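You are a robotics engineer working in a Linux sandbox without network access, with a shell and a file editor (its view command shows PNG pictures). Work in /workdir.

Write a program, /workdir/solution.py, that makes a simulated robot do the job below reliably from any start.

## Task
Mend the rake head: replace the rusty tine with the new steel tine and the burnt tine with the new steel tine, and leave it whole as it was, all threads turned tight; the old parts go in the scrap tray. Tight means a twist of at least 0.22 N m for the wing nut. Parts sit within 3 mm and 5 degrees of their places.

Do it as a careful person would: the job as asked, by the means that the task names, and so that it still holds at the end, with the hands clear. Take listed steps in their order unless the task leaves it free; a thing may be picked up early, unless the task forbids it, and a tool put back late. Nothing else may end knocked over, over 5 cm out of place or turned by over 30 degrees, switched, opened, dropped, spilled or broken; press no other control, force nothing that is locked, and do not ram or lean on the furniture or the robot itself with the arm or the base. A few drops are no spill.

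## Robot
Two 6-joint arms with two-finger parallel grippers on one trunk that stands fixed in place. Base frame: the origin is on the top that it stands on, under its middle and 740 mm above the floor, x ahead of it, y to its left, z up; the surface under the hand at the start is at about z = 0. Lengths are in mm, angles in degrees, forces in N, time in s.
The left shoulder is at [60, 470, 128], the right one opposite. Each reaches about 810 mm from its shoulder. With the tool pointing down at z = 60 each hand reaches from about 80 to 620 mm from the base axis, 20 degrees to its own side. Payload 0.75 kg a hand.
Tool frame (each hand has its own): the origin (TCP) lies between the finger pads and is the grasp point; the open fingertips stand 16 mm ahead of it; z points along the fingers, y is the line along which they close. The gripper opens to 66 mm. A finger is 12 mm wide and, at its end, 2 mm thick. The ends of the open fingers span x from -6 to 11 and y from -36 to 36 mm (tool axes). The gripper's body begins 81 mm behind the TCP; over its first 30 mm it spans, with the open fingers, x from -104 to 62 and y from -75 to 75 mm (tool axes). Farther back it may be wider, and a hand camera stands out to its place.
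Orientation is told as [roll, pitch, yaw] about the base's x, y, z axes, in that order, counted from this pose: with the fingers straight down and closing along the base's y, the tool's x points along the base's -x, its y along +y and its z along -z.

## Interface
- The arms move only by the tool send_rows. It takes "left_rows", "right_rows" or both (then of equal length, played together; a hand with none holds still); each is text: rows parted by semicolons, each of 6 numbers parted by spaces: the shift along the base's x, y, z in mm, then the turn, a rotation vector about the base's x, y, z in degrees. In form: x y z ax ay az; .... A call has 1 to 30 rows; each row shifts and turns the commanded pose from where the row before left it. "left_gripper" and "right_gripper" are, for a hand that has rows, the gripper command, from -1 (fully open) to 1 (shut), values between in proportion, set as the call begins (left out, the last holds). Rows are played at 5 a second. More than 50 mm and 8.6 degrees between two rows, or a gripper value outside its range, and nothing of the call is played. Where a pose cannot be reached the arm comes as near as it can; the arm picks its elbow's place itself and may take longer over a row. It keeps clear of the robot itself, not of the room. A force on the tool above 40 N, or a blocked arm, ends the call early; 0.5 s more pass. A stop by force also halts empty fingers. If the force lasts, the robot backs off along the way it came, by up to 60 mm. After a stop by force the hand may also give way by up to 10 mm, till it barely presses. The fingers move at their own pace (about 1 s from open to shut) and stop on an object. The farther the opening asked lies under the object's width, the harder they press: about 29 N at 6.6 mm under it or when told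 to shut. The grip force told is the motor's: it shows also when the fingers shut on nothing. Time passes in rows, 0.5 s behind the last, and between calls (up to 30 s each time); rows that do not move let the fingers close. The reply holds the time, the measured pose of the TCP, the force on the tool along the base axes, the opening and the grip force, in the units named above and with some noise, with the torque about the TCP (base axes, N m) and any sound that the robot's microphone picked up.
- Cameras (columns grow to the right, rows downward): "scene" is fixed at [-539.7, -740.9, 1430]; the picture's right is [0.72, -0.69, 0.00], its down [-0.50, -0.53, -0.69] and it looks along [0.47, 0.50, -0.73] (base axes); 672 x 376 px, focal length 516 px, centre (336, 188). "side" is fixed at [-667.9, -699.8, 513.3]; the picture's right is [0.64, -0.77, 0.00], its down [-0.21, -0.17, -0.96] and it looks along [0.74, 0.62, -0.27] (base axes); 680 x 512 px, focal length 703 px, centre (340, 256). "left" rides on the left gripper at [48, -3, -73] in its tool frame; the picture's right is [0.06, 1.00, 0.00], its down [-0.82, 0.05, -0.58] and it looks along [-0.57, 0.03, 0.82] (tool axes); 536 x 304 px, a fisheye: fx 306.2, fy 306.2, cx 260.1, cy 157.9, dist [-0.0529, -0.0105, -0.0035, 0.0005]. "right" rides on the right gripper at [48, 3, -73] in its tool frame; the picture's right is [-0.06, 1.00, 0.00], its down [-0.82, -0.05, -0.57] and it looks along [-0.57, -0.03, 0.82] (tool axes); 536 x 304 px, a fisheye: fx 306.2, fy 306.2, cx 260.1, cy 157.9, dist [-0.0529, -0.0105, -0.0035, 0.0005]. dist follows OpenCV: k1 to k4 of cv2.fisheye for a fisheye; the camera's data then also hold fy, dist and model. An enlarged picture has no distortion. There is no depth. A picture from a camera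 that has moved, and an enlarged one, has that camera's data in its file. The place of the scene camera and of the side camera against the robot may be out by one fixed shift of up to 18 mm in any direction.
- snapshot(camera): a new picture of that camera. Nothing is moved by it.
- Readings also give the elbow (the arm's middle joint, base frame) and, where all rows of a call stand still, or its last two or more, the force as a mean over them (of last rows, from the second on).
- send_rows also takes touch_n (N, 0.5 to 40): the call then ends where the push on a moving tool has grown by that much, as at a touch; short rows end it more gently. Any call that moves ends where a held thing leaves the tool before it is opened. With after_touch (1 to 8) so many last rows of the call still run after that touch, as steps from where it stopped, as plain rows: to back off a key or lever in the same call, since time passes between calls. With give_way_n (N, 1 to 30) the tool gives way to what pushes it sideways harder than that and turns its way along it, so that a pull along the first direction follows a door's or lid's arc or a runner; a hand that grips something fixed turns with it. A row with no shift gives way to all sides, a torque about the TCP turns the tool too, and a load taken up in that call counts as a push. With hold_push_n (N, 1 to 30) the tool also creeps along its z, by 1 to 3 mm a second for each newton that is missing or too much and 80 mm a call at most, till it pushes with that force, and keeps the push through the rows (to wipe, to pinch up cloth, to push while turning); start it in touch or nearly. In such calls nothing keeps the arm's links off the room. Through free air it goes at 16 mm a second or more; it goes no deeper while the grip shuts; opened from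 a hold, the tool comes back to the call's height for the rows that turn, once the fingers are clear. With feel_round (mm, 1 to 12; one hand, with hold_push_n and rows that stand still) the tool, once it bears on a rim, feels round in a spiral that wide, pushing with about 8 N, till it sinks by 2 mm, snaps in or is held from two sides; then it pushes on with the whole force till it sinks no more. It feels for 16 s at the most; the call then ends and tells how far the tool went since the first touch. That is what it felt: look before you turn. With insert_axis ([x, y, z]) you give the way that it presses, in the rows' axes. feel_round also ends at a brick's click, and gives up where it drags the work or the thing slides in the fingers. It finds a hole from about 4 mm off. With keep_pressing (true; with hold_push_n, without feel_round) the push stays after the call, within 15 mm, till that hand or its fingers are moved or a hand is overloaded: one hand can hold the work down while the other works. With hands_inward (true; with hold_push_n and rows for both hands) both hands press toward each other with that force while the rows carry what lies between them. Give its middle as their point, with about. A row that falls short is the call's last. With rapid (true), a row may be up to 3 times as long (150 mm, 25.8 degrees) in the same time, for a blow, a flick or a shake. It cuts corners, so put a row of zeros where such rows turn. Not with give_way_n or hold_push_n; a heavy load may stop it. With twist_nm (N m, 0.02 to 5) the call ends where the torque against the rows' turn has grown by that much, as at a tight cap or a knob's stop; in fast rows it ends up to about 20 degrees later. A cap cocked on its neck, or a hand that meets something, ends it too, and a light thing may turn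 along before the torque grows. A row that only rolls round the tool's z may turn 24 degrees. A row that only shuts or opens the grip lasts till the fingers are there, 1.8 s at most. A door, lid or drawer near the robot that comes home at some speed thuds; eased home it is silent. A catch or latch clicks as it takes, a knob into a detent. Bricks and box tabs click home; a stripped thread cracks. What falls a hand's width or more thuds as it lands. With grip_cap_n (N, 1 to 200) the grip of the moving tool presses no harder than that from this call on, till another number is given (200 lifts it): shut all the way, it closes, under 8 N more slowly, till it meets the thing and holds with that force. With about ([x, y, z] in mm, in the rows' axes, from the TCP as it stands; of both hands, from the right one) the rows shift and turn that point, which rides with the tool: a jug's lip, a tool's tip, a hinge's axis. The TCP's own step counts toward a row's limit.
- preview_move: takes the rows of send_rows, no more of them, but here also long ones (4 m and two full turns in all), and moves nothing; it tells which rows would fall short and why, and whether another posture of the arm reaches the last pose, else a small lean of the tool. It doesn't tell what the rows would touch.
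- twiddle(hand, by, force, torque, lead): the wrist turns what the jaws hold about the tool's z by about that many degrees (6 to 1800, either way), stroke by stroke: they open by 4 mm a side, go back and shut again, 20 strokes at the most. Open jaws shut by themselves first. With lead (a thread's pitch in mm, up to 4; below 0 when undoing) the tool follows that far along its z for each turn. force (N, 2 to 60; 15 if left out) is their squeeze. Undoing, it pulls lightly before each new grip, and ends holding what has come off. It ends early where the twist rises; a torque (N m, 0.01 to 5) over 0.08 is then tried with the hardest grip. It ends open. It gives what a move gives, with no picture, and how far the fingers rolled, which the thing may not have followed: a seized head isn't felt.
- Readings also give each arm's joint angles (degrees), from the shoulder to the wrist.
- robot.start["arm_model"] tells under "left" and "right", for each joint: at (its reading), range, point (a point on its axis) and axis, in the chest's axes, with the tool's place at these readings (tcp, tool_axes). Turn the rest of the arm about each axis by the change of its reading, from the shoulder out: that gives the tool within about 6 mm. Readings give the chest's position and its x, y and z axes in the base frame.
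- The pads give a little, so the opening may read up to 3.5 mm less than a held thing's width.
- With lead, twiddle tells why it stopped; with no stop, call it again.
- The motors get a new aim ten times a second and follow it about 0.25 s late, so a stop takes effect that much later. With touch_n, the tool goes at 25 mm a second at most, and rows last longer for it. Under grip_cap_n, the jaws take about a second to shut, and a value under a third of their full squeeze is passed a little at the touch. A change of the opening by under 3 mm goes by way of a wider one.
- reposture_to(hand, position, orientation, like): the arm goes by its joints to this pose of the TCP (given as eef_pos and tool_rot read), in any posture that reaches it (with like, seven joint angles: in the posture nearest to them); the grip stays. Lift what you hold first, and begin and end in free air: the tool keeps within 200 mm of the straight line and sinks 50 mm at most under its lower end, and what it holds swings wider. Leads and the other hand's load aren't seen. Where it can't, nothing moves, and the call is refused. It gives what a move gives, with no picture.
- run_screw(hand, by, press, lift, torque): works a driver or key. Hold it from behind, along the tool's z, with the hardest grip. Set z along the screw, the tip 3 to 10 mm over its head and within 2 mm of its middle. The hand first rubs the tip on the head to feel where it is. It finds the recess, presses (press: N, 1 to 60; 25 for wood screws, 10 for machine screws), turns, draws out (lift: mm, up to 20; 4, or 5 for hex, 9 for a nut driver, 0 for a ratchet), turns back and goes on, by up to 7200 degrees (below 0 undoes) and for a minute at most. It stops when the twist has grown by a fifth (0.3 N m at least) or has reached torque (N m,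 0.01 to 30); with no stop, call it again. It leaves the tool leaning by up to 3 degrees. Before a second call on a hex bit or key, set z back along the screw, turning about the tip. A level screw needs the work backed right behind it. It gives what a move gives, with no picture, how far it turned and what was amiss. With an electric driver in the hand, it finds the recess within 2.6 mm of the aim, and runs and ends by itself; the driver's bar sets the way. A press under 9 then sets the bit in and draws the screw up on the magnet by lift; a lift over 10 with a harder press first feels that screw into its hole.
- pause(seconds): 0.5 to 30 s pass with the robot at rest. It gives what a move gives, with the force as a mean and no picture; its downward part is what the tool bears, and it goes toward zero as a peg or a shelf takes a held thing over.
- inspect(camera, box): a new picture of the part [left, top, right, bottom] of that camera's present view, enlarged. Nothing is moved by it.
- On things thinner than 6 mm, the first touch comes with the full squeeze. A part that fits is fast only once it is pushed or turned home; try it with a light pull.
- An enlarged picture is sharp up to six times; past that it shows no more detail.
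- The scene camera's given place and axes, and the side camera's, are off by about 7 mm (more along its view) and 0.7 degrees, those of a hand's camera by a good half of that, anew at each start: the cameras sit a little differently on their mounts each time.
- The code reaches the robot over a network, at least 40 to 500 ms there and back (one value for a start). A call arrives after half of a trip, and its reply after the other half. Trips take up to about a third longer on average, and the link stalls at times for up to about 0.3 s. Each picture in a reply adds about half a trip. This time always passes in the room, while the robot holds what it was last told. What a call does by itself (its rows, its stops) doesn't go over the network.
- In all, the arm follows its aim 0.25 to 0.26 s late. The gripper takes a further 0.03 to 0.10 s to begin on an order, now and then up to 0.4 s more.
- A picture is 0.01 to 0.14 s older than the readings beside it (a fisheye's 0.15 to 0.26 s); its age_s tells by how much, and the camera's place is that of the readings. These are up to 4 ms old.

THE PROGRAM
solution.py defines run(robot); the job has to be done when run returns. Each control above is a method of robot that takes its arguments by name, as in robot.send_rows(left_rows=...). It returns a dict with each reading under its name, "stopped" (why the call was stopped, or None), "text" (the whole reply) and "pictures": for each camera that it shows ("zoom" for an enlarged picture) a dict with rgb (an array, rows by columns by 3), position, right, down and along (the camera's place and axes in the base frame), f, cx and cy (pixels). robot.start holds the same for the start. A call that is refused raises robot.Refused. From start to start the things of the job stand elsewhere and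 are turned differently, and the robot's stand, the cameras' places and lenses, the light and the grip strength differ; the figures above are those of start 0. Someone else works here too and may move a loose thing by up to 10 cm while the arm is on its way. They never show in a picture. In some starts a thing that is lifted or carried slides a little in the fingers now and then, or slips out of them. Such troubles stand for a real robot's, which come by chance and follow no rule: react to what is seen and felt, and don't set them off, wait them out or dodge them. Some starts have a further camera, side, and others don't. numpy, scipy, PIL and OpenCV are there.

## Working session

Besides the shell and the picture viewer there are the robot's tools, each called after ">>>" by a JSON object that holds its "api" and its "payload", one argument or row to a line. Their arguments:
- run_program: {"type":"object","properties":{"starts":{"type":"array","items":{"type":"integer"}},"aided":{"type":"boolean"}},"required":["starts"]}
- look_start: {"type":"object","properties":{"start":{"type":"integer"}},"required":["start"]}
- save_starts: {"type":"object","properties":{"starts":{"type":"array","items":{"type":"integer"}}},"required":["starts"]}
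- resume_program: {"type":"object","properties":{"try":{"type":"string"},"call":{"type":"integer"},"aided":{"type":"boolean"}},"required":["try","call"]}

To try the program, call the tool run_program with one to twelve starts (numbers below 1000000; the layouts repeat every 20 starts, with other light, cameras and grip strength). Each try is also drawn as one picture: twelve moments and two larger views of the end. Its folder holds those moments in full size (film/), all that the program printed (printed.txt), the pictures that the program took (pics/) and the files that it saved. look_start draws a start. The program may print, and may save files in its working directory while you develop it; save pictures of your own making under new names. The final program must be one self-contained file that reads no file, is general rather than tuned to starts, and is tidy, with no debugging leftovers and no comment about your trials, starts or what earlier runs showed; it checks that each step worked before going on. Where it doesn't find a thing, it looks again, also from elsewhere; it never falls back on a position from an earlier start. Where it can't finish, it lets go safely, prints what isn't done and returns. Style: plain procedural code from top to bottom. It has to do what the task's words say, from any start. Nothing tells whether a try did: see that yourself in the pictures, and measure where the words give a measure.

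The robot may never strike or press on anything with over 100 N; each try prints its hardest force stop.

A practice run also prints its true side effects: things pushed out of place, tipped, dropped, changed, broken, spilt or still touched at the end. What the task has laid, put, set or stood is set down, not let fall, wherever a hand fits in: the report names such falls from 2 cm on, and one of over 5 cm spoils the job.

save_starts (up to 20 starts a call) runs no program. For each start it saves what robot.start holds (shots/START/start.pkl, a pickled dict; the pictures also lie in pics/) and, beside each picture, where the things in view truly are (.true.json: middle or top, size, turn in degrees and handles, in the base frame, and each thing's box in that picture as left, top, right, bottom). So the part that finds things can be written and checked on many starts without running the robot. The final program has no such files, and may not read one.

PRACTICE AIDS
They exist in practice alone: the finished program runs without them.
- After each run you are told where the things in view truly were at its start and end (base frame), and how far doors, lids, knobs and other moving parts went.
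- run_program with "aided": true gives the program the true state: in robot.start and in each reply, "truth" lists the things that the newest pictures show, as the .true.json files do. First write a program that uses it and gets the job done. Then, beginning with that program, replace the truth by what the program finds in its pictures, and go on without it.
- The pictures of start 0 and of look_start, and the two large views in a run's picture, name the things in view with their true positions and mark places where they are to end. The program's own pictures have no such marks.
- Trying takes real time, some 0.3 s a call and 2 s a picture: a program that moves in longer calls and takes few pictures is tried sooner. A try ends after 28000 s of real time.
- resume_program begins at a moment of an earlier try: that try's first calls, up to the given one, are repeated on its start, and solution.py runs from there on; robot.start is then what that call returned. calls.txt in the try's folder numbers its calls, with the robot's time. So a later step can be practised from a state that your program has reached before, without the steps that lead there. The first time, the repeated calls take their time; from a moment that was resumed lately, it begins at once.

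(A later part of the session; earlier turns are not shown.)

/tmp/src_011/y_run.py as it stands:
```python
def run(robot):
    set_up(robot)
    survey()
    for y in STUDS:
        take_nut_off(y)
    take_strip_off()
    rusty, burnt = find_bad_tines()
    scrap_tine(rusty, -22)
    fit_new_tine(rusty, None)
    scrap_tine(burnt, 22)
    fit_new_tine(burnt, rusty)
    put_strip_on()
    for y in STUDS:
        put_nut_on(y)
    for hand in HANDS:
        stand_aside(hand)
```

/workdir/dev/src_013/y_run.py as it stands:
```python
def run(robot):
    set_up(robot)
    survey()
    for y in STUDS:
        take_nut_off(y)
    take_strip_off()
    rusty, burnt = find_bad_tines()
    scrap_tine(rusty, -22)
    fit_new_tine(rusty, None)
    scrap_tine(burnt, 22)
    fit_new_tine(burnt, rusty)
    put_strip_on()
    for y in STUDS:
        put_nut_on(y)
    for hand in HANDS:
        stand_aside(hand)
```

```bash
cd /workdir/src; cat d_move.py; cat y_run.py
```

```text
# ---------------------------------------------------------------- moving

def send(plans, **options):
    """Plays a list of commanded poses for each hand in the plans; returns why that stopped early, or None.

    After a stop the robot aims so that each arm, sagging as it does, stays where it is.
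    """
    jumps = {hand: gap(ARM[hand]['command'], poses[0]) for hand, poses in plans.items()}
    count = int(max(max(norm(jump[:3]) / 48, norm(jump[3:]) / 8.4) for jump in jumps.values())) + 1
    plans = {hand: [frame(ARM[hand]['command'][:3, 3] + jump[:3] * f, rot(jump[3:] * f) @ ARM[hand]['command'][:3, :3])
                    for f in np.arange(1, count) / count] + plans[hand] for hand, jump in jumps.items()}
    for first in range(0, max(map(len, plans.values())), 30):
        parts = {hand: poses[first:first + 30] for hand, poses in plans.items()}
        rows = {hand + '_rows': '; '.join(' '.join('%.3f' % value for value in gap(a, b))
                                          for a, b in zip([ARM[hand]['command']] + part, part))
                for hand, part in parts.items()}
        reading = WORLD['robot'].send_rows(**rows, **options)
        take_reading(reading)
        stopped = reading['stopped'] or ('out of reach' if 'out of reach' in reading['text'] else None)
        for hand, part in parts.items():
            angles = ARM[hand]['angles']
            ARM[hand]['command'] = kinematics(hand, angles + friction(hand, angles)[0])[0] if stopped else part[-1]
            ARM[hand]['friction_cov'] += np.diag(np.square(FRICTION_DRIFT)) * (100 if stopped else 1)
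        if stopped:
            return stopped
    return None


def true_angles(hand):
    return ARM[hand]['angles'] + joint_errors(hand, ARM[hand]['angles'])


def lag_of(hand):
    """How far each joint stands behind its command."""
    arm = ARM[hand]
    aim = angles_for(hand, arm['command'], arm['angles'])
    return np.zeros(6) if aim is None else aim - arm['angles']


def sag_terms(hand, angles):
    pose, twists = kinematics(hand, angles)
    rise = np.linalg.solve(jacobian(twists, pose[:3, 3]), np.eye(6)[2])
    return np.column_stack([np.eye(6), np.diag(levers(hand, angles)), rise.clip(-.6, .6)])


def friction(hand, angles):
    """Each joint's sag at these angles and its dead band, as learnt from the moves so far."""
    return sag_terms(hand, angles) @ ARM[hand]['friction'][6:], ARM[hand]['friction'][:6].clip(.05)


def learn_friction(hand, way):
    """Learns from the lag of the joints that last turned a known way, or that lag more than was thought possible."""
    arm, lag = ARM[hand], lag_of(hand)
    sag, band = friction(hand, arm['angles'])
    way = np.where(way == 0, np.sign(lag - sag) * (np.abs(lag - sag) > band), way)
    terms, cov = np.hstack([np.diag(way), sag_terms(hand, arm['angles'])])[way != 0], arm['friction_cov']
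    noise = np.diag(np.square([.08, .12, .15, .12, .15, .15])[way != 0])
    gain = cov @ terms.T @ np.linalg.inv(terms @ cov @ terms.T + noise)
    arm['friction'] = arm['friction'] + gain @ (lag[way != 0] - terms @ arm['friction']).clip(-1, 1)
    arm['friction_cov'] = cov - gain @ terms @ cov


def commands(hand, path):
    """The poses to command for a path of true angles, each joint led by its friction; and how each ends up turning."""
    angles, true = ARM[hand]['angles'], true_angles(hand)
    sag, band = friction(hand, angles)
    ahead, error = ((lag_of(hand) - sag) / band).clip(-2, 2), joint_errors(hand, true)
    poses, last, run = [], angles, np.zeros(6)
    for target in path:
        target = angles + target - true - joint_errors(hand, target) + error
        way = np.sign(target - last) * (np.abs(target - last) > .015)
        ahead = np.where((way != 0) & (ahead * way < .7), way * .95, ahead)
        run = np.where(run * way < 0, 0, run) + target - last
        poses.append(kinematics(hand, target + friction(hand, target)[0] + band * ahead)[0])
        last = target
    return poses + poses[-1:], np.sign(run) * (np.abs(run) > 1)


def follow(paths, free=False, **options):
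    """Takes each hand's joints along its path of true angles; in free air that teaches their friction."""
    count, plans, ways = max(3, *map(len, paths.values())), {}, {}
    before = {hand: ARM[hand]['angles'] for hand in paths}
    for hand, path in paths.items():
        knots = np.linspace(0, len(path), count + 1)[1:]
        even = [np.interp(knots, range(len(path) + 1), joint) for joint in np.transpose([true_angles(hand), *path])]
        plans[hand], ways[hand] = commands(hand, np.transpose(even))
    stopped = send(plans, **options)
    if free and any(reading_of(hand, 'force')[2] > 14 for hand in paths):
        stopped = stopped or 'a hand bears on something'
    for hand in paths if free and not stopped else ():
        moved = ARM[hand]['angles'] - before[hand]
        learn_friction(hand, np.sign(moved) * (np.abs(moved) > .08) if count == 3 else ways[hand])
    return stopped


def relaxed(hand):
    """The command under which the large joints neither push nor pull."""
    angles = ARM[hand]['angles']
    return kinematics(hand, angles + np.r_[friction(hand, angles)[0][:3], lag_of(hand)[3:]])[0]


def press_depth(hand):
    """How far a hand may aim beyond a surface to bear on it lightly: the nearer its shoulder, the stiffer it is."""
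    return min(8, 1.5 + 4 * (norm((pose_of(hand)[:3, 3] - ARM[hand]['points'][0])[:2]) / 430) ** 3)


def jaws(opening, *hands):
    return {hand + '_gripper': 1 - opening / 33 for hand in hands}


def grip(opening, *hands):
    """Eases the arms, then opens or shuts their hands."""
    send({hand: [relaxed(hand)] for hand in hands})
    send({hand: [ARM[hand]['command']] for hand in hands}, **jaws(opening, *hands))


def within_limits(hand, angles):
    if angles is None:
        return False
    low, high = ARM[hand]['limits'].T
    read = angles - WORLD['state'][ARM[hand]['slot']][6:12]
    return bool(np.all((read > low + [3, 3, 25, 3, 3, 3]) & (read < high - 3)))


def posture_for(hand, goal):
    """The joint angles, elbow up, at which a hand reaches a pose, or None."""
    arm = ARM[hand]
    seed = np.array([0, 15, 85, 0, 80, 0.])
    ahead, wanted = (point - arm['points'][0] for point in (kinematics(hand, seed)[0][:3, 3], goal[:3, 3]))
    seed[0] = (np.arctan2(wanted[1], wanted[0]) - np.arctan2(ahead[1], ahead[0])) / RAD * arm['axes'][0, 2]
    seed[5] = gap(kinematics(hand, seed)[0], goal)[3:] @ kinematics(hand, seed)[1][3:, 5]
    angles = angles_for(hand, goal, seed)
    angles = None if angles is None else (angles + 180) % 360 - 180
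    return angles if within_limits(hand, angles) else None


def straight(hand, angles, goal, speed):
    """The joint angles along a straight line to a goal, rolling the way that the wrist allows, or None."""
    start = kinematics(hand, angles)[0]
    across = np.cross(start[:3, 2], goal[:3, 2])
    swing = unit(across) * np.arctan2(norm(across), start[:3, 2] @ goal[:3, 2]) / RAD
    short, shift = rotvec(start[:3, :3].T @ rot(-swing) @ goal[:3, :3])[2], goal[:3, 3] - start[:3, 3]
    for roll in (short, short - 360 * np.sign(short)):
        path, count = [angles], int(max(norm(shift) / speed, np.hypot(norm(swing), roll) / 6.5)) + 1
        for f in np.arange(1, count + 1) / count:
            pose = frame(start[:3, 3] + shift * f, rot(swing * f) @ start[:3, :3] @ rot(UP * roll * f))
            path.append(angles_for(hand, pose, path[-1]))
            if not within_limits(hand, path[-1]):
                break
        else:
            return path[1:]
    return None


def route(hand, goals, speed):
    path = [true_angles(hand)]
    for goal in goals:
        leg = straight(hand, path[-1], goal, speed)
        if leg is None:
            return None
        path += leg
    return path[1:]


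def require(condition, complaint):
    if not condition:
        raise RuntimeError(complaint)


def move(*goals, speed=12, **options):
    """Moves hands in straight lines; each goal holds a true pose for each of them. Returns why it stopped, or None."""
    paths = {hand: route(hand, [goal[hand] for goal in goals], speed) for hand in goals[0]}
    require(all(paths.values()), 'a hand cannot reach its goal')
    return follow(paths, **options)


def lift(height, *hands, speed=12):
    return move({hand: raised(pose_of(hand), height) for hand in hands}, speed=speed)


def correction(hand, goal, point, tolerance):
    """The angles that bring a point of the tool to where it is in the goal, by the wrist if that will do; or None."""
    angles = true_angles(hand)
    pose, twists = kinematics(hand, angles)
    error = np.r_[apply(goal, point) - apply(pose, point), gap(pose, goal)[3:]]
    if norm(error[:2]) < tolerance and abs(error[2]) < 1 + tolerance and norm(error[3:5]) < 1 + tolerance and abs(error[5]) < max(1.2, 2 * tolerance):
        return None
    step = np.zeros(6)
    joints, rows = ([3, 4, 5], [0, 1, 5]) if abs(error[2]) < .8 + tolerance else ([1, 3, 4, 5], [0, 1, 2, 5])
    effect = jacobian(twists, apply(pose, point))
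    step[joints] = np.linalg.solve(effect[np.ix_(rows, joints)], error[rows])
    if norm((error - effect @ step)[3:5]) < 1.2 and norm(error[:3]) < 8 and abs(error[5]) < 15:
        return [angles + step]
    path = route(hand, [goal], 12)
    require(path, 'a hand cannot reach its goal')
    return path


def settle(goals, point=(0, 0, 0), tolerance=.6):
    """Brings each hand exactly to its goal, as judged at a point of the tool."""
    for _ in range(6):
        paths = {hand: path for hand, goal in goals.items() if (path := correction(hand, goal, point, tolerance))}
        if not paths:
            break
        require(not follow(paths, free=True), 'a hand met something')


def set_down(goals):
    """Lowers hands till what they hold has just reached the table."""
    for _ in range(3):
        if move({hand: raised(goal, -1) for hand, goal in goals.items()}, speed=4) or all(
                pose_of(hand)[2, 3] < goal[2, 3] + 2.5 or reading_of(hand, 'force')[2] > 8 for hand, goal in goals.items()):
            break


def feel_down(goals, pressing):
    """Lowers the pressing hands to their goals, bearing lightly; returns whether they got there.

    While they are held up, all the hands feel round in widening circles.
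    """
    short = lambda hand: pose_of(hand)[2, 3] - goals[hand][2, 3]
    radius = 0
    for _ in range(18):
        most = max(map(short, pressing))
        if most < 1.5 or radius > 7:
            break
        aims = {hand: raised(goal, (max(short(hand) - 1.5, 0) - press_depth(hand)) * (hand in pressing)) for hand, goal in goals.items()}
        circle = [rot(UP * angle)[0] * radius for angle in range(0, 361, 30)] if radius else []
        if move(*[{hand: frame(shift) @ aim for hand, aim in aims.items()} for shift in circle + [UP * 0]], speed=3):
            break
        radius = 0 if max(map(short, pressing)) < most - 1.5 else max(radius + .8, 1.8)
    return most < 1.5


def load_of(hand):
    """Points on a hand and on what it carries, in the tool's frame."""
    into = inverse(pose_of(hand))
    return np.vstack([apply(into @ pose_of(name), thing['shape']['hull']) for name, thing in THING.items()
                      if carrier_of(name) == hand and len(thing['shape']['hull'])])


def obstacles(hand, leave_out=()):
    return solids([name for name in THING if carrier_of(name) == hand] + list(leave_out)).values()


def rise_clear(hand):
    """Lifts a hand straight up, as far as it reaches, till it and its load are clear of all things."""
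    load, bodies = load_of(hand), obstacles(hand)
    for _ in range(9):
        if distance_to(bodies, apply(pose_of(hand), load)).min() < 8 and route(hand, [raised(pose_of(hand), 15)], 7):
            lift(15, hand, speed=7)


def travel(hand, goal, speed=35, **options):
    """Takes a hand through free air to a goal, by the simplest way that keeps clear of all things."""
    start, load, bodies = pose_of(hand), load_of(hand), obstacles(hand)
    margin = min(20, *(distance_to(bodies, apply(pose, load)).min() - 1.5 for pose in (start, goal)))
    ways = []
    stay, back, home = frame(), frame((-80, 0, 0)), frame((30, 110 * side_of(hand), 0))
    for first, last in ((stay, stay), (back, stay), (stay, back), (home, stay), (stay, home), (back, back), (home, home)):
        for height in (0, 170, 210, 250, 300):
            leave, arrive = (raised(pose, max(0, height - pose[2, 3])) for pose in (start, goal))
            stops = [start, leave, first @ leave, last @ arrive, arrive, goal]
            ways.append([b for a, b in zip(stops, stops[1:]) if b is goal or norm(gap(a, b)) > 1])
    best = (-1, None)
    for way in ways:
        path = route(hand, way, speed)
        if path:
            poses = [kinematics(hand, (a + b) / 2)[0] for a, b in zip(path, path[1:])] + [goal]
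            best = max(best, (min(distance_to(bodies, apply(pose, load)).min() for pose in poses), path), key=lambda b: b[0])
            if best[0] >= margin:
                break
    room, path = best
    require(path and room >= min(margin, 5), 'the %s hand has no free way' % hand)
    require(not follow({hand: path}, free=True, **options), 'the %s hand was stopped on its way' % hand)


def roll(hand, degrees, opening, press=0, pace=23, **options):
    """Sets the jaws, then turns the last joint alone, anticlockwise from above, while aiming so much lower."""
    start, count = ARM[hand]['command'], int(abs(degrees) / pace) + 1
    poses = [start @ frame(rotation=rot(-UP * degrees * f)) for f in np.linspace(0, 1, count + 1)]
    pressed = [start, *(raised(pose, -press) for pose in poses), poses[-1]]
    return send({hand: pressed if press else poses}, **jaws(opening, hand), **options)


# ---------------------------------------------------------------- the job

def lower_and_release(hand):
    """Puts whatever a hand has got hold of in an unknown way down on the table."""
    place = parking_place(hand, pose_of(hand)[:3, 3])
    tool = best_pose(hand, [pointing_down(place + UP * 20, yaw) for yaw in range(0, 360, 30)], clear=110)
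    require(tool is not None, 'there is no room to put a part down')
    travel(hand, raised(tool, 110))
    move({hand: tool}, speed=5, touch_n=15)
    grip(66, hand)


def regain_footing():
    """After a trouble: notes what has left the jaws, lets go of what is not being carried, and backs off."""
    if 'left end' in THING and not all(holds(hand, STRIP_END) for hand in HANDS):
        note('strip', STRIP, None, carried_strip())
        lose('strip')
        for hand in HANDS:
            if holds(hand, STRIP_END):
                move({hand: raised(pose_of(hand), STRIP_GRIP - pose_of(hand)[2, 3])}, speed=5, touch_n=12)
        let_go_of_strip()
    for hand in HANDS:
        unsettle(hand, 2)
        for name in carried_by(hand):
            if not holds(hand, THING[name]['shape']):
                if gripping(hand) and opening_of(hand) > 3:
                    lower_and_release(hand)
                lose(name)
        if not carried_by(hand):
            grip(np.clip(opening_of(hand) + 16, TINE_OPEN, 66), hand)
        if 'left end' not in THING:
            if pose_of(hand)[2, 3] < 185:
                lift(35, hand, speed=7)
            rise_clear(hand)


def attempt(step, *arguments):
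    """Runs a step; after a trouble it is taken up again from the state that things are in then."""
    for tries in range(8):
        try:
            if tries:
                regain_footing()
            return step(*arguments)
        except Exception as trouble:
            complaint = str(trouble)
            print('trouble:', complaint)
    raise RuntimeError(complaint)


def empty_hands():
    regain_footing()
    if 'left end' in THING:
        lay_strip_down()
    for hand in HANDS:
        for name in carried_by(hand):
            (park_nut if THING[name]['shape'] is NUT else lay_tine_aside)(hand, name)


def withdraw():
    grip(66, *HANDS)
    for hand in HANDS:
        stand_aside(hand)


def mend(to_do):
    """Does the job, and strikes each of its stages off the list when that is done."""
    attempt(survey)
    for y in STUDS:
        attempt(take_nut_off, y)
    attempt(take_strip_off)
    rusty, burnt = attempt(find_bad_tines)
    hand = nearest_hand(pose_of('block')[:3, 3])

    attempt(scrap_tine, 'rusty tine', 22)
    attempt(fit_tine, hand, 'first new tine', rusty)
    to_do.pop(0)

    attempt(scrap_tine, 'burnt tine', -22)
    if lean_at(hand, burnt) <= 14:
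        attempt(fit_tine, hand, 'second new tine', burnt)
    else:  # the hand at the block is too far from this hole, so the other one passes the first tine on
        attempt(fit_tine, other(hand), 'first new tine', burnt)
        attempt(fit_tine, hand, 'second new tine', rusty)
    to_do.pop(0)

    attempt(put_strip_on)
    to_do.pop(0)
    for y in STUDS:
        attempt(put_nut_on, y)
    to_do.pop(0)


def run(robot):
    to_do = ['replacing the rusty tine', 'replacing the burnt tine', 'putting the keeper strip back', 'tightening the wing nuts']
    set_up(robot)
    with suppress(RuntimeError):
        mend(to_do)
    with suppress(RuntimeError):
        attempt(empty_hands)
    with suppress(RuntimeError):
        attempt(withdraw)
    print('Not done: %s.' % ', '.join(to_do) if to_do else 'The rake head is mended.')
```

```bash
cd /workdir/src; cat e_bearings.py f_nuts.py
```

```text
# ---------------------------------------------------------------- getting one's bearings

def side_of(hand):
    return np.sign(ARM[hand]['points'][0][1])


def other(hand):
    return HANDS[1 - HANDS.index(hand)]


def nearest_hand(point):
    return min(HANDS, key=lambda hand: norm((point - ARM[hand]['points'][0])[:2]))


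def on_rake(y, z):
    return apply(pose_of('rake'), (0, y, z))


def pointing_down(position, yaw=0., lean=0.):
    """A pose of the tool; its wrist may lean to the camera's side."""
    return upright(position, yaw) @ frame(rotation=rot((0, -lean, 0)) @ DOWN)


def heading(direction):
    return np.arctan2(direction[1], direction[0]) / RAD


def stand_aside(hand):
    """Takes a hand up to its own side, out of the other's way."""
    goal = pointing_down((260, 340 * side_of(hand), 290))
    if norm(gap(pose_of(hand), goal)[:3]) > 30:
        travel(hand, goal)


def lookouts(hand):
    """Views of the table from one high place after another."""
    for x, y, yaw in ((235, 230, 0), (235, 120, 0), (260, 400, 0), (280, 300, -90), (280, 250, 90), (330, 250, 180)):
        if y < 200:
            stand_aside(other(hand))
        travel(hand, pointing_down((x, y * side_of(hand), 315), yaw * side_of(hand)))
        yield take(hand)


def look_down_on(hand, point, height):
    """A picture from above a point, or from as near to that as the hand reaches."""
    stand_aside(other(hand))
    towards = unit((ARM[hand]['points'][0] - point) * [1, 1, 0])
    poses = (pointing_down(point * [1, 1, 0] + towards * back + (-25, 0, height)) for back in range(0, 400, 20))
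    pose = next((pose for pose in poses if posture_for(hand, raised(pose, 10)) is not None), None)
    require(pose is not None, 'there is no place to look from')
    travel(hand, pose)
    return look(hand)


def find_rake(view):
    """Finds the whole rake on its stand in a hand's picture, and with it the errors of that hand."""
    before, seen = memory(), search(view, 'stand', STAND, np.arange(-180, 180, 3))
    if seen is not None and 'stand' not in THING:
        note('stand', STAND, None, seen, [50, 50, 0, 0, 0, 20])
        note('rake', RAKE, 'stand', frame(), [.7, .7, .1, 0, 0, .1])
        note('strip', STRIP, 'rake', frame(UP * STRIP_SEAT), [.4, .4, .1, 0, 0, .1])
        for y in STUDS:
            note(('nut', y), NUT, 'rake', frame((0, y, NUT_SEAT)), [0, 0, .3, 0, 0, 0])
    if seen is not None and best_fit(view, ['stand', 'rake', 'strip'], [seen @ frame((0, y, 0)) for y in (0, -16, 16, -32, 32)]):
        return True
    recall(before)
    return False


def find_block(view):
    before, seen = memory(), search(view, 'block', BLOCK, np.arange(-45, 45, 6))
    if seen is not None:
        note('block', BLOCK, None, seen, [50, 50, 0, 0, 0, 90])
        if best_fit(view, ['block'], [seen @ upright((0, 0, 0), yaw) for yaw in (0, 90, -15, 15, 75, 105)]):
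            return True
    recall(before)
    return False


def find_tray(view):
    seen = search(view, 'tray', TRAY, np.arange(-45, 45, 5))
    if seen is not None:
        note('tray', TRAY, None, seen)
    return seen is not None


def find_others(view):
    """Looks for the tray and the block of new tines, as far as they are still missing; returns whether both are known."""
    return all(['tray' in THING or find_tray(view), 'block' in THING or find_block(view)])


def survey():
    """Finds the rake with each hand's camera, and the tray and the block with either."""
    for hand in HANDS:
        view = next((view for view in lookouts(hand) if find_fingers(view) and find_rake(view)), None)
        require(view, 'the %s hand does not see the rake' % hand)
        known = find_others(view)
    for hand in HANDS:
        known = known or any(fit(view, ['stand', 'rake', 'strip']) and find_others(view) for view in lookouts(hand))
    require(known, 'the scrap tray or the new tines are not to be seen')


def views_round(point):
    """Pictures from above a point, and then of the whole table."""
    nearest = nearest_hand(point)
    yield look_down_on(nearest, point * [1, 1, 0] + (-40 if point[0] > 170 else 130 - point[0], 0, 0), 290)
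    for hand in (nearest, other(nearest)):
        for view in lookouts(hand):
            fit(view, ['stand', 'rake'])
            yield view


def lying_matches(view, form, tint, last):
    """Score and pose of what looks like a lying part in a picture, near to where it was last.

    What is far from there counts for less, and so does a place that was tried before.
    """
    length, spread = np.ptp(form['hull'], axis=0).max(), [3, 3, 3, 3, 3, 6]
    places = [place for place, long, wide in oddities(view, tint)
              if .45 < long / length < 1.6 and 5.5 < wide < 34 and 0 < place[0, 3] < 600]
    for place in sorted(places, key=lambda place: norm((place[:3, 3] - last)[:2]))[:4]:
        closer = take(view['hand'], place[:3, 3], int(length) + 30)
        pose = spot(closer, form, [place @ rest for rest in form['rests']], spread, enough=.62)
        if pose is not None:
            score, pose = pinpoint(closer, form, pose, spread, -1)
            tries = sum(norm(pose[:3, 3] - find) < 25 for find in WORLD['finds'])
            yield score - .07 * tries - norm((place[:3, 3] - last)[:2]) / 4000, pose


def find_again(name, tint, seats):
    """Finds a lost nut or tine: in the seat (carrier, poses, floor) that it was over, or lying somewhere."""
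    form, last, matches = THING[name]['shape'], pose_of(name)[:3, 3], []
    grip(66, *HANDS)
    for on, poses, floor in seats:
        place = (pose_of(on) @ poses[0])[:3, 3]
        if norm((place - last)[:2]) < 20:
            hand = nearest_hand(place)
            look_down_on(hand, place, 235)
            view = take(hand, place)
            pose = spot(view, form, [pose_of(on) @ pose for pose in poses], [2.5, 2.5, 1, 1.5, 1.5, 10], floor)
            if pose is not None:
                seen = inverse(pose_of(on)) @ pose
                return note(name, form, on, upright((*poses[0][:2, 3], seen[2, 3]), yaw_of(seen)))
    for count, view in enumerate(views_round(last)):
        matches += lying_matches(view, form, tint, last)
        if any(score > .54 - .01 * count for score, _ in matches):
            break
    require(matches, 'a part is nowhere to be seen')
    pose = max(matches, key=lambda match: match[0])[1]
    WORLD['finds'].append(pose[:3, 3])
    put(name, None, pose)


# ---------------------------------------------------------------- holding things

PINCH = np.array([2.8, 0, 11])  # the point of the tool at which the very tips of the fingers hold a thing
LEANS = (0, 25, 45)             # at which a hand may come at a loose part


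def opening_of(hand):
    return reading_of(hand, 'gripper_width')


def holds(hand, form):
    return abs(opening_of(hand) - form['grip']) < 2.8 and gripping(hand)


def carried_by(hand):
    return [name for name, thing in THING.items() if thing['on'] == hand and 'grip' in thing['shape']]


def expect(name, seen, complaint):
    """Gives a thing up for lost unless it was seen."""
    if not seen:
        lose(name)
    require(seen, complaint)


def pitch_of(held):
    """The lean of the tool at which a part that it holds like this stands upright."""
    return np.arctan2(-held[0, 2], -held[2, 2]) / RAD


def pitched(pose, height, pitches):
    """A held part's pose, and that pose as it would be after swinging about the line between the jaws."""
    pivot = apply(pose, UP * height)
    return [frame(pivot, rot((0, pitch, 0))) @ frame(-pivot) @ pose for pitch in pitches]


def in_hand(hand, name):
    return inverse(pose_of(hand)) @ pose_of(name)


def carried_to(hand, name, goal):
    """The tool's pose that puts the thing in the hand at a goal."""
    return goal @ inverse(in_hand(hand, name))


def nearest_pose(hand, poses):
    return min(poses, key=lambda pose: norm(gap(pose_of(hand), pose)[3:]))


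def room_at(hand, pose, leave_out):
    """How far a hand and its load would be from all things at a pose."""
    bodies = obstacles(hand, [*leave_out, other(hand) + ' body', other(hand) + ' fingers'])
    return distance_to(bodies, apply(pose, load_of(hand))).min()


def best_pose(hand, poses, leave_out=(), clear=40):
    """Of some poses for the tool, the one with room round it for which the wrist rolls least, or None."""
    ranked = [(min(20, room_at(hand, pose, leave_out)) - abs(angles[5]) / 90, k) for k, pose in enumerate(poses)
              if (angles := posture_for(hand, pose)) is not None and posture_for(hand, backed(pose, clear)) is not None]
    return poses[max(ranked)[1]] if ranked else None


def choose_grasp(hands, name, grasps, opening):
    """The hand and the grasp for a loose part: from the first pair of grasps with room, else the roomiest of all."""
    grip(opening, *hands)
    options = [(hand, grasp) for hand in hands for pair in zip(grasps[::2], grasps[1::2])
               if (grasp := best_pose(hand, pair, [name], 110)) is not None]
    require(options, 'a part lies out of reach')
    return max(options, key=lambda option: min(5, room_at(*option, [name])))


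def parking_place(hand, near):
    """A spot of the table before the rake with room for a part and, higher up, for the hand."""
    bodies = [*obstacles(hand, [other(hand) + ' body', other(hand) + ' fingers']), (inverse(strip_place()), STRIP['boxes'])]
    places = table_grid(0, 15).reshape(-1, 3)
    span = norm((places - ARM[hand]['points'][0])[:, :2])
    places = places[(span > 215) & (span < 470) & (places[:, 0] > 40) & (places[:, 0] < pose_of('stand')[0, 3] - 60)
                    & (np.abs(places[:, 1]) < 400)]
    room = np.minimum(distance_to(bodies, places) - 55, distance_to(bodies, places + UP * 125) - 125).clip(max=0)
    return places[(room - .02 * norm(places - near)).argmax()]


def strip_place():
    """Where the keeper strip is to lie meanwhile: alongside the rake and midway between the arms."""
    stand = pose_of('stand')
    return upright(apply(stand, (-125, inverse(stand)[1, 3], 0)), yaw_of(stand))


# ---------------------------------------------------------------- the wing nuts

NUT_OPEN = 54   # the opening that clears the wings
NUT_GRIP = 21   # the TCP's height over the nut's foot
WING_TIPS = 14  # their height over it
THREAD = 8.4    # how far a nut rises before it is off the thread


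def nut_grasps(nut):
    """The tool's poses with the jaws at a nut's wing tips, those most nearly along its axis first."""
    pose = pose_of(nut)
    place, point = apply(pose, UP * WING_TIPS), UP * (NUT_GRIP - WING_TIPS)
    if tilt_of(pose) > 45:
        place[2], point = apply(pose, NUT['contour'][:, :3])[:, 2].min() + 8, PINCH
    grasps = [pointing_down(place, yaw_of(pose) + flip, lean) @ frame(-point)
              for lean in (LEANS if whereabouts(nut) == 'table' else [0]) for flip in (0, 180)]
    return sorted(grasps, key=lambda grasp: grasp[:3, 2] @ pose[:3, 2])


def nearest_nut_grasp(hand, nut, height=0):
    return backed(nearest_pose(hand, nut_grasps(nut)), height)


def nut_height(nut):
    return (inverse(pose_of('rake')) @ pose_of(nut))[2, 3] - NUT_SEAT


def see_nut(view, nut):
    """Finds a nut near its noted place, at any heading; on its stud it also tells the filter where the rake is."""
    start = pose_of(nut)
    guesses = [upright(start[:3, 3], yaw) @ frame(rotation=start[:3, :3]) for yaw in range(0, 180, 30)]
    if whereabouts(nut) != 'rake':
        return see(view, nut, guesses, [2.5, 2.5, 2, 3, 3, 10])
    pose = spot(view, NUT, guesses, [2.5, 2.5, 1.5, 0, 0, 10])
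    if pose is not None:
        confirm(view, nut, (0, 0, 0), pose[:3, 3], 1.5)
        THING[nut]['pose'] = THING[nut]['pose'] @ upright((0, 0, 0), yaw_of(pose) - yaw_of(start))
    return pose is not None


def see_held_nut(view, nut):
    hand = view['hand']
    guesses = [pose_of(hand) @ pose for pose in pitched(THING[nut]['pose'], WING_TIPS, (0, 15, -15, 30, -30, 45, -45))]
    require(holds(hand, NUT) and see(view, nut, guesses, [2, .7, 2.5, 2, 6, 6]), 'a wing nut does not show in the jaws')


def find_nut(nut):
    if whereabouts(nut) == 'lost':
        poses = [upright((0, nut[1], NUT_SEAT + height), yaw) for height in (8, 4, 0) for yaw in range(0, 180, 30)]
        find_again(nut, STEEL, [('rake', poses, -1)])
        loosen(nut, [0, 0, 1, 0, 0, 0])


def reach_round_nut(hand, nut, grasp):
    """Brings the open jaws from above to either side of a nut's wing tips."""
    stand_aside(other(hand))
    travel(hand, backed(grasp, 45), **jaws(NUT_OPEN, hand))
    expect(nut, see_nut(look(hand), nut), 'a wing nut is not where it was')
    settle({hand: nearest_nut_grasp(hand, nut, 28)}, tolerance=1.5)
    require(not move({hand: nearest_nut_grasp(hand, nut, 1)}, speed=7, free=True), 'a hand met something at a wing nut')
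    centre_on_nut(hand, nut)


def centre_on_nut(hand, nut):
    loosen('rake', [.3, .3, .05, 0, 0, .05])
    expect(nut, see_nut(look(hand), nut), 'a wing nut does not show between the jaws')
    settle({hand: nearest_nut_grasp(hand, nut)}, tolerance=.7)


def wrist_roll(hand, angles=None):
    """The last joint's angle, counted anticlockwise from above."""
    angles = ARM[hand]['angles'] if angles is None else angles
    return angles[5] * np.sign(kinematics(hand, angles)[1][5, 5])


def rolled_most_nearly(hand, poses, degrees):
    rolls = [(abs(wrist_roll(hand, angles) - degrees), k) for k, pose in enumerate(poses)
             if (angles := posture_for(hand, pose)) is not None]
    require(rolls, 'a stud is out of reach')
    return poses[min(rolls)[1]]


def reach_round_stud(hand, nut, way):
    """Brings the open jaws round a nut on its stud, with the wrist wound up for turning it that way."""
    reach_round_nut(hand, nut, rolled_most_nearly(hand, nut_grasps(nut), -60 * way))


def stroke(hand, nut, way, **options):
    """Grips a nut and turns it as far as the wrist's quarter turn that way; returns why that stopped early, or None."""
    send({hand: [relaxed(hand)]})
    before = wrist_roll(hand)
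    stopped = roll(hand, way * max(90 - way * before, 5), 0, **options)
    turned = (wrist_roll(hand) - before) * (opening_of(hand) > 30)
    rise = np.clip(PITCH * turned / 360, -max(nut_height(nut), 0), max(THREAD + 1 - nut_height(nut), 0))
    THING[nut]['pose'] = THING[nut]['pose'] @ upright(UP * rise, turned)
    loosen(nut, [0, 0, .15 if way > 0 else .4, 0, 0, 0])
    return stopped


def swing_back(hand, nut, way, look_again):
    """Opens the jaws, turns them back by half a turn if the wrist allows that, and centres them on the nut anew.

    Jaws that have slipped off the wing tips come down on the nut afresh.
    """
    if not holds(hand, NUT):
        grip(NUT_OPEN, hand)
        lift(35, hand)
        return reach_round_stud(hand, nut, way)
    roll(hand, -way * 180 * (way * wrist_roll(hand) > 20), NUT_OPEN)
    if look_again:
        centre_on_nut(hand, nut)
    else:
        settle({hand: nearest_nut_grasp(hand, nut)}, tolerance=1.8)


def unscrew(hand, nut):
    """Turns a nut off its stud and lifts it clear."""
    reach_round_stud(hand, nut, 1)
    risen = nut_height(nut)
    for count in range(1, 30):
        before = nut_height(nut)
        stroke(hand, nut, 1)
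        risen += nut_height(nut) - before
        if holds(hand, NUT) and (risen > THREAD or nut_height(nut) > THREAD + .8) and lift_nut(hand, nut):
            return
        swing_back(hand, nut, 1, count in (1, 4, 8) or risen > THREAD - .7)
    require(False, 'a wing nut does not come off')


def lift_nut(hand, nut):
    """Pulls lightly at a nut and lifts it if it is off the thread; else leaves the hand where it was."""
    start, pull = pose_of(hand), 3 + press_depth(hand)
    lift(pull, hand, speed=3)
    if pose_of(hand)[2, 3] - start[2, 3] < .4 * pull:
        move({hand: start}, speed=5)
        return False
    note(nut, NUT, hand, frame(UP * NUT_GRIP, DOWN))
    move({hand: raised(start, 32)}, speed=8)
    see_held_nut(look(hand), nut)
    return True


def standing_pose(nut, place, yaw):
    """The tool's pose that sets the nut in it on the table, as nearly upright as the hand may lean there."""
    held = THING[nut]['pose']
    tool = pointing_down((0, 0, 0), yaw, np.clip(pitch_of(held), -32, 45))
    points = apply(tool @ held, NUT['contour'][:, :3])
    return frame(place - [*(tool @ held)[:2, 3], points[:, 2].min()]) @ tool


def park_nut(hand, nut):
    """Stands the nut in the hand on the table."""
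    stand_aside(other(hand))
    place = parking_place(hand, on_rake(nut[1], 0))
    tool = best_pose(hand, [standing_pose(nut, place, yaw) for yaw in range(0, 360, 30)])
    require(tool is not None, 'there is no room to put a wing nut down')
    travel(hand, raised(tool, 40))
    see_held_nut(look(hand), nut)
    tool = standing_pose(nut, place, yaw_of(tool))
    settle({hand: raised(tool, 14)}, tolerance=2)
    set_down({hand: tool})
    require(holds(hand, NUT), 'a wing nut has left the jaws')
    grip(NUT_OPEN, hand)
    put(nut, None, upright(pose_of(nut)[:3, 3] * [1, 1, 0], yaw_of(pose_of(nut))))
    lift(40, hand)
    expect(nut, see_nut(look(hand), nut) and tilt_of(pose_of(nut)) < 15, 'a wing nut does not stand where it was put')


def pick_up_nut(hands, nut):
    """Takes a loose nut, with the first of these hands if that can be."""
    hand, grasp = choose_grasp(hands, nut, nut_grasps(nut), NUT_OPEN)
    reach_round_nut(hand, nut, grasp)
    held = inverse(nearest_nut_grasp(hand, nut)) @ pose_of(nut)
    grip(0, hand)
    expect(nut, holds(hand, NUT), 'the jaws missed a wing nut')
    note(nut, NUT, hand, held)
    move({hand: backed(pose_of(hand), 45)})
    see_held_nut(look(hand), nut)


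def take_nut_off(y):
    hand, nut = nearest_hand(on_rake(y, 0)), ('nut', y)
    find_nut(nut)
    if whereabouts(nut) == 'rake':
        unscrew(hand, nut)
    elif whereabouts(nut) == 'table':
        pick_up_nut([hand, other(hand)], nut)
    park_nut(whereabouts(nut), nut)


def slip_nut_over(hand, nut, y):
    """Brings the nut in the hand over a stud, lowers it onto the start of the thread and lets go."""
    above = on_rake(y, STUD_TOP + 24 + NUT_GRIP)
    stand_aside(other(hand))
    travel(hand, rolled_most_nearly(hand, [pointing_down(above, yaw) for yaw in range(0, 360, 15)], 90))
    see_held_nut(look(hand), nut)
    yaw, beside = yaw_of(pose_of(nut)), -13 * pose_of(hand)[:3, 0] * [1, 1, 0]
    at = lambda height, shift=0: {hand: carried_to(hand, nut, upright(on_rake(y, STUD_TOP + height) + shift, yaw))}
    foot = lambda: in_hand(hand, nut)[:3, 3]
    for _ in range(3):
        settle(at(10, beside), foot(), 2)
        view = look(hand)
        see_held_nut(view, nut)
        require(anchor(view, 'rake', STUD, (0, y, STUD_TOP), NUT_SEAT), 'a stud does not show')
        settle(at(5), foot(), .5)
        feel_down(at(-5), [hand])
        for degrees in (-30, 30, 0):
            see_held_nut(look(hand), nut)
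            offset = pose_of(nut)[:3, 3] - on_rake(y, STUD_TOP)
            if offset[2] < -3 and norm(offset[:2]) < 3.5 and tilt_of(pose_of(nut)) < 10:
                grip(NUT_OPEN, hand)
                seated = upright((0, y, NUT_SEAT + 8), yaw_of(pose_of(nut)) - yaw_of(pose_of('rake')))
                return note(nut, NUT, 'rake', seated, [0, 0, 1, 0, 0, 0])
            roll(hand, degrees, 0)
        lift(18, hand, speed=6)
    require(False, 'a wing nut does not go onto its stud')


def twist_of(hand):
    return reading_of(hand, 'wrist_torque')[2]


def tighten(hand, idle):
    """Turns on by small steps while the twist rises; returns whether it came safely over what the task asks."""
    twists = [0]
    while holds(hand, NUT) and np.mean(twists[-2:]) < .31 and max(.02 * len(twists) - .05, max(twists) - .12) < max(twists[-2:]):
        roll(hand, -3, 0)
        twists.append(twist_of(hand) - idle)
    fingers_clear = pose_of(hand)[2, 3] > on_rake(0, NUT_SEAT)[2] + 17
    return fingers_clear and max(twists) > .27


def run_down(hand, nut):
    """Turns a nut down its stud and tightens it; returns whether it came tight."""
    idle, near = [.1], False  # the twists that the wrist's own friction gives
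    for count in range(1, 26):
        near = near or nut_height(nut) < 1.7
        care = dict(pace=8, twist_nm=.13) if near else dict(twist_nm=.3)
        stopped = stroke(hand, nut, -1, press=(press_depth(hand) + 2) * (nut_height(nut) > 6.5), **care)
        if stopped and tighten(hand, np.median(idle)):
            return True
        if stopped or not holds(hand, NUT):
            near = True
        elif not near:
            idle.append(twist_of(hand))
        swing_back(hand, nut, -1, count % 3 == 1 or near)
    return False


def put_nut_on(y):
    hand, nut = nearest_hand(on_rake(y, 0)), ('nut', y)
    find_nut(nut)
    if whereabouts(nut) == 'table':
        pick_up_nut([hand, other(hand)], nut)
    if whereabouts(nut) in HANDS and (whereabouts(nut) != hand or tilt_of(THING[nut]['pose']) < 165):
        park_nut(whereabouts(nut), nut)
        pick_up_nut([hand], nut)
    if whereabouts(nut) == hand:
        slip_nut_over(hand, nut, y)
        centre_on_nut(hand, nut)
    else:
        reach_round_stud(hand, nut, -1)
    tight = run_down(hand, nut)
    grip(NUT_OPEN, hand)
    lift(35, hand)
    expect(nut, see_nut(look(hand), nut), 'a wing nut does not show on its stud')
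    stuck = nut_height(nut) > 3.5
    if stuck:
        unscrew(hand, nut)
    require(tight and not stuck, 'a wing nut did not come tight on its stud')
```

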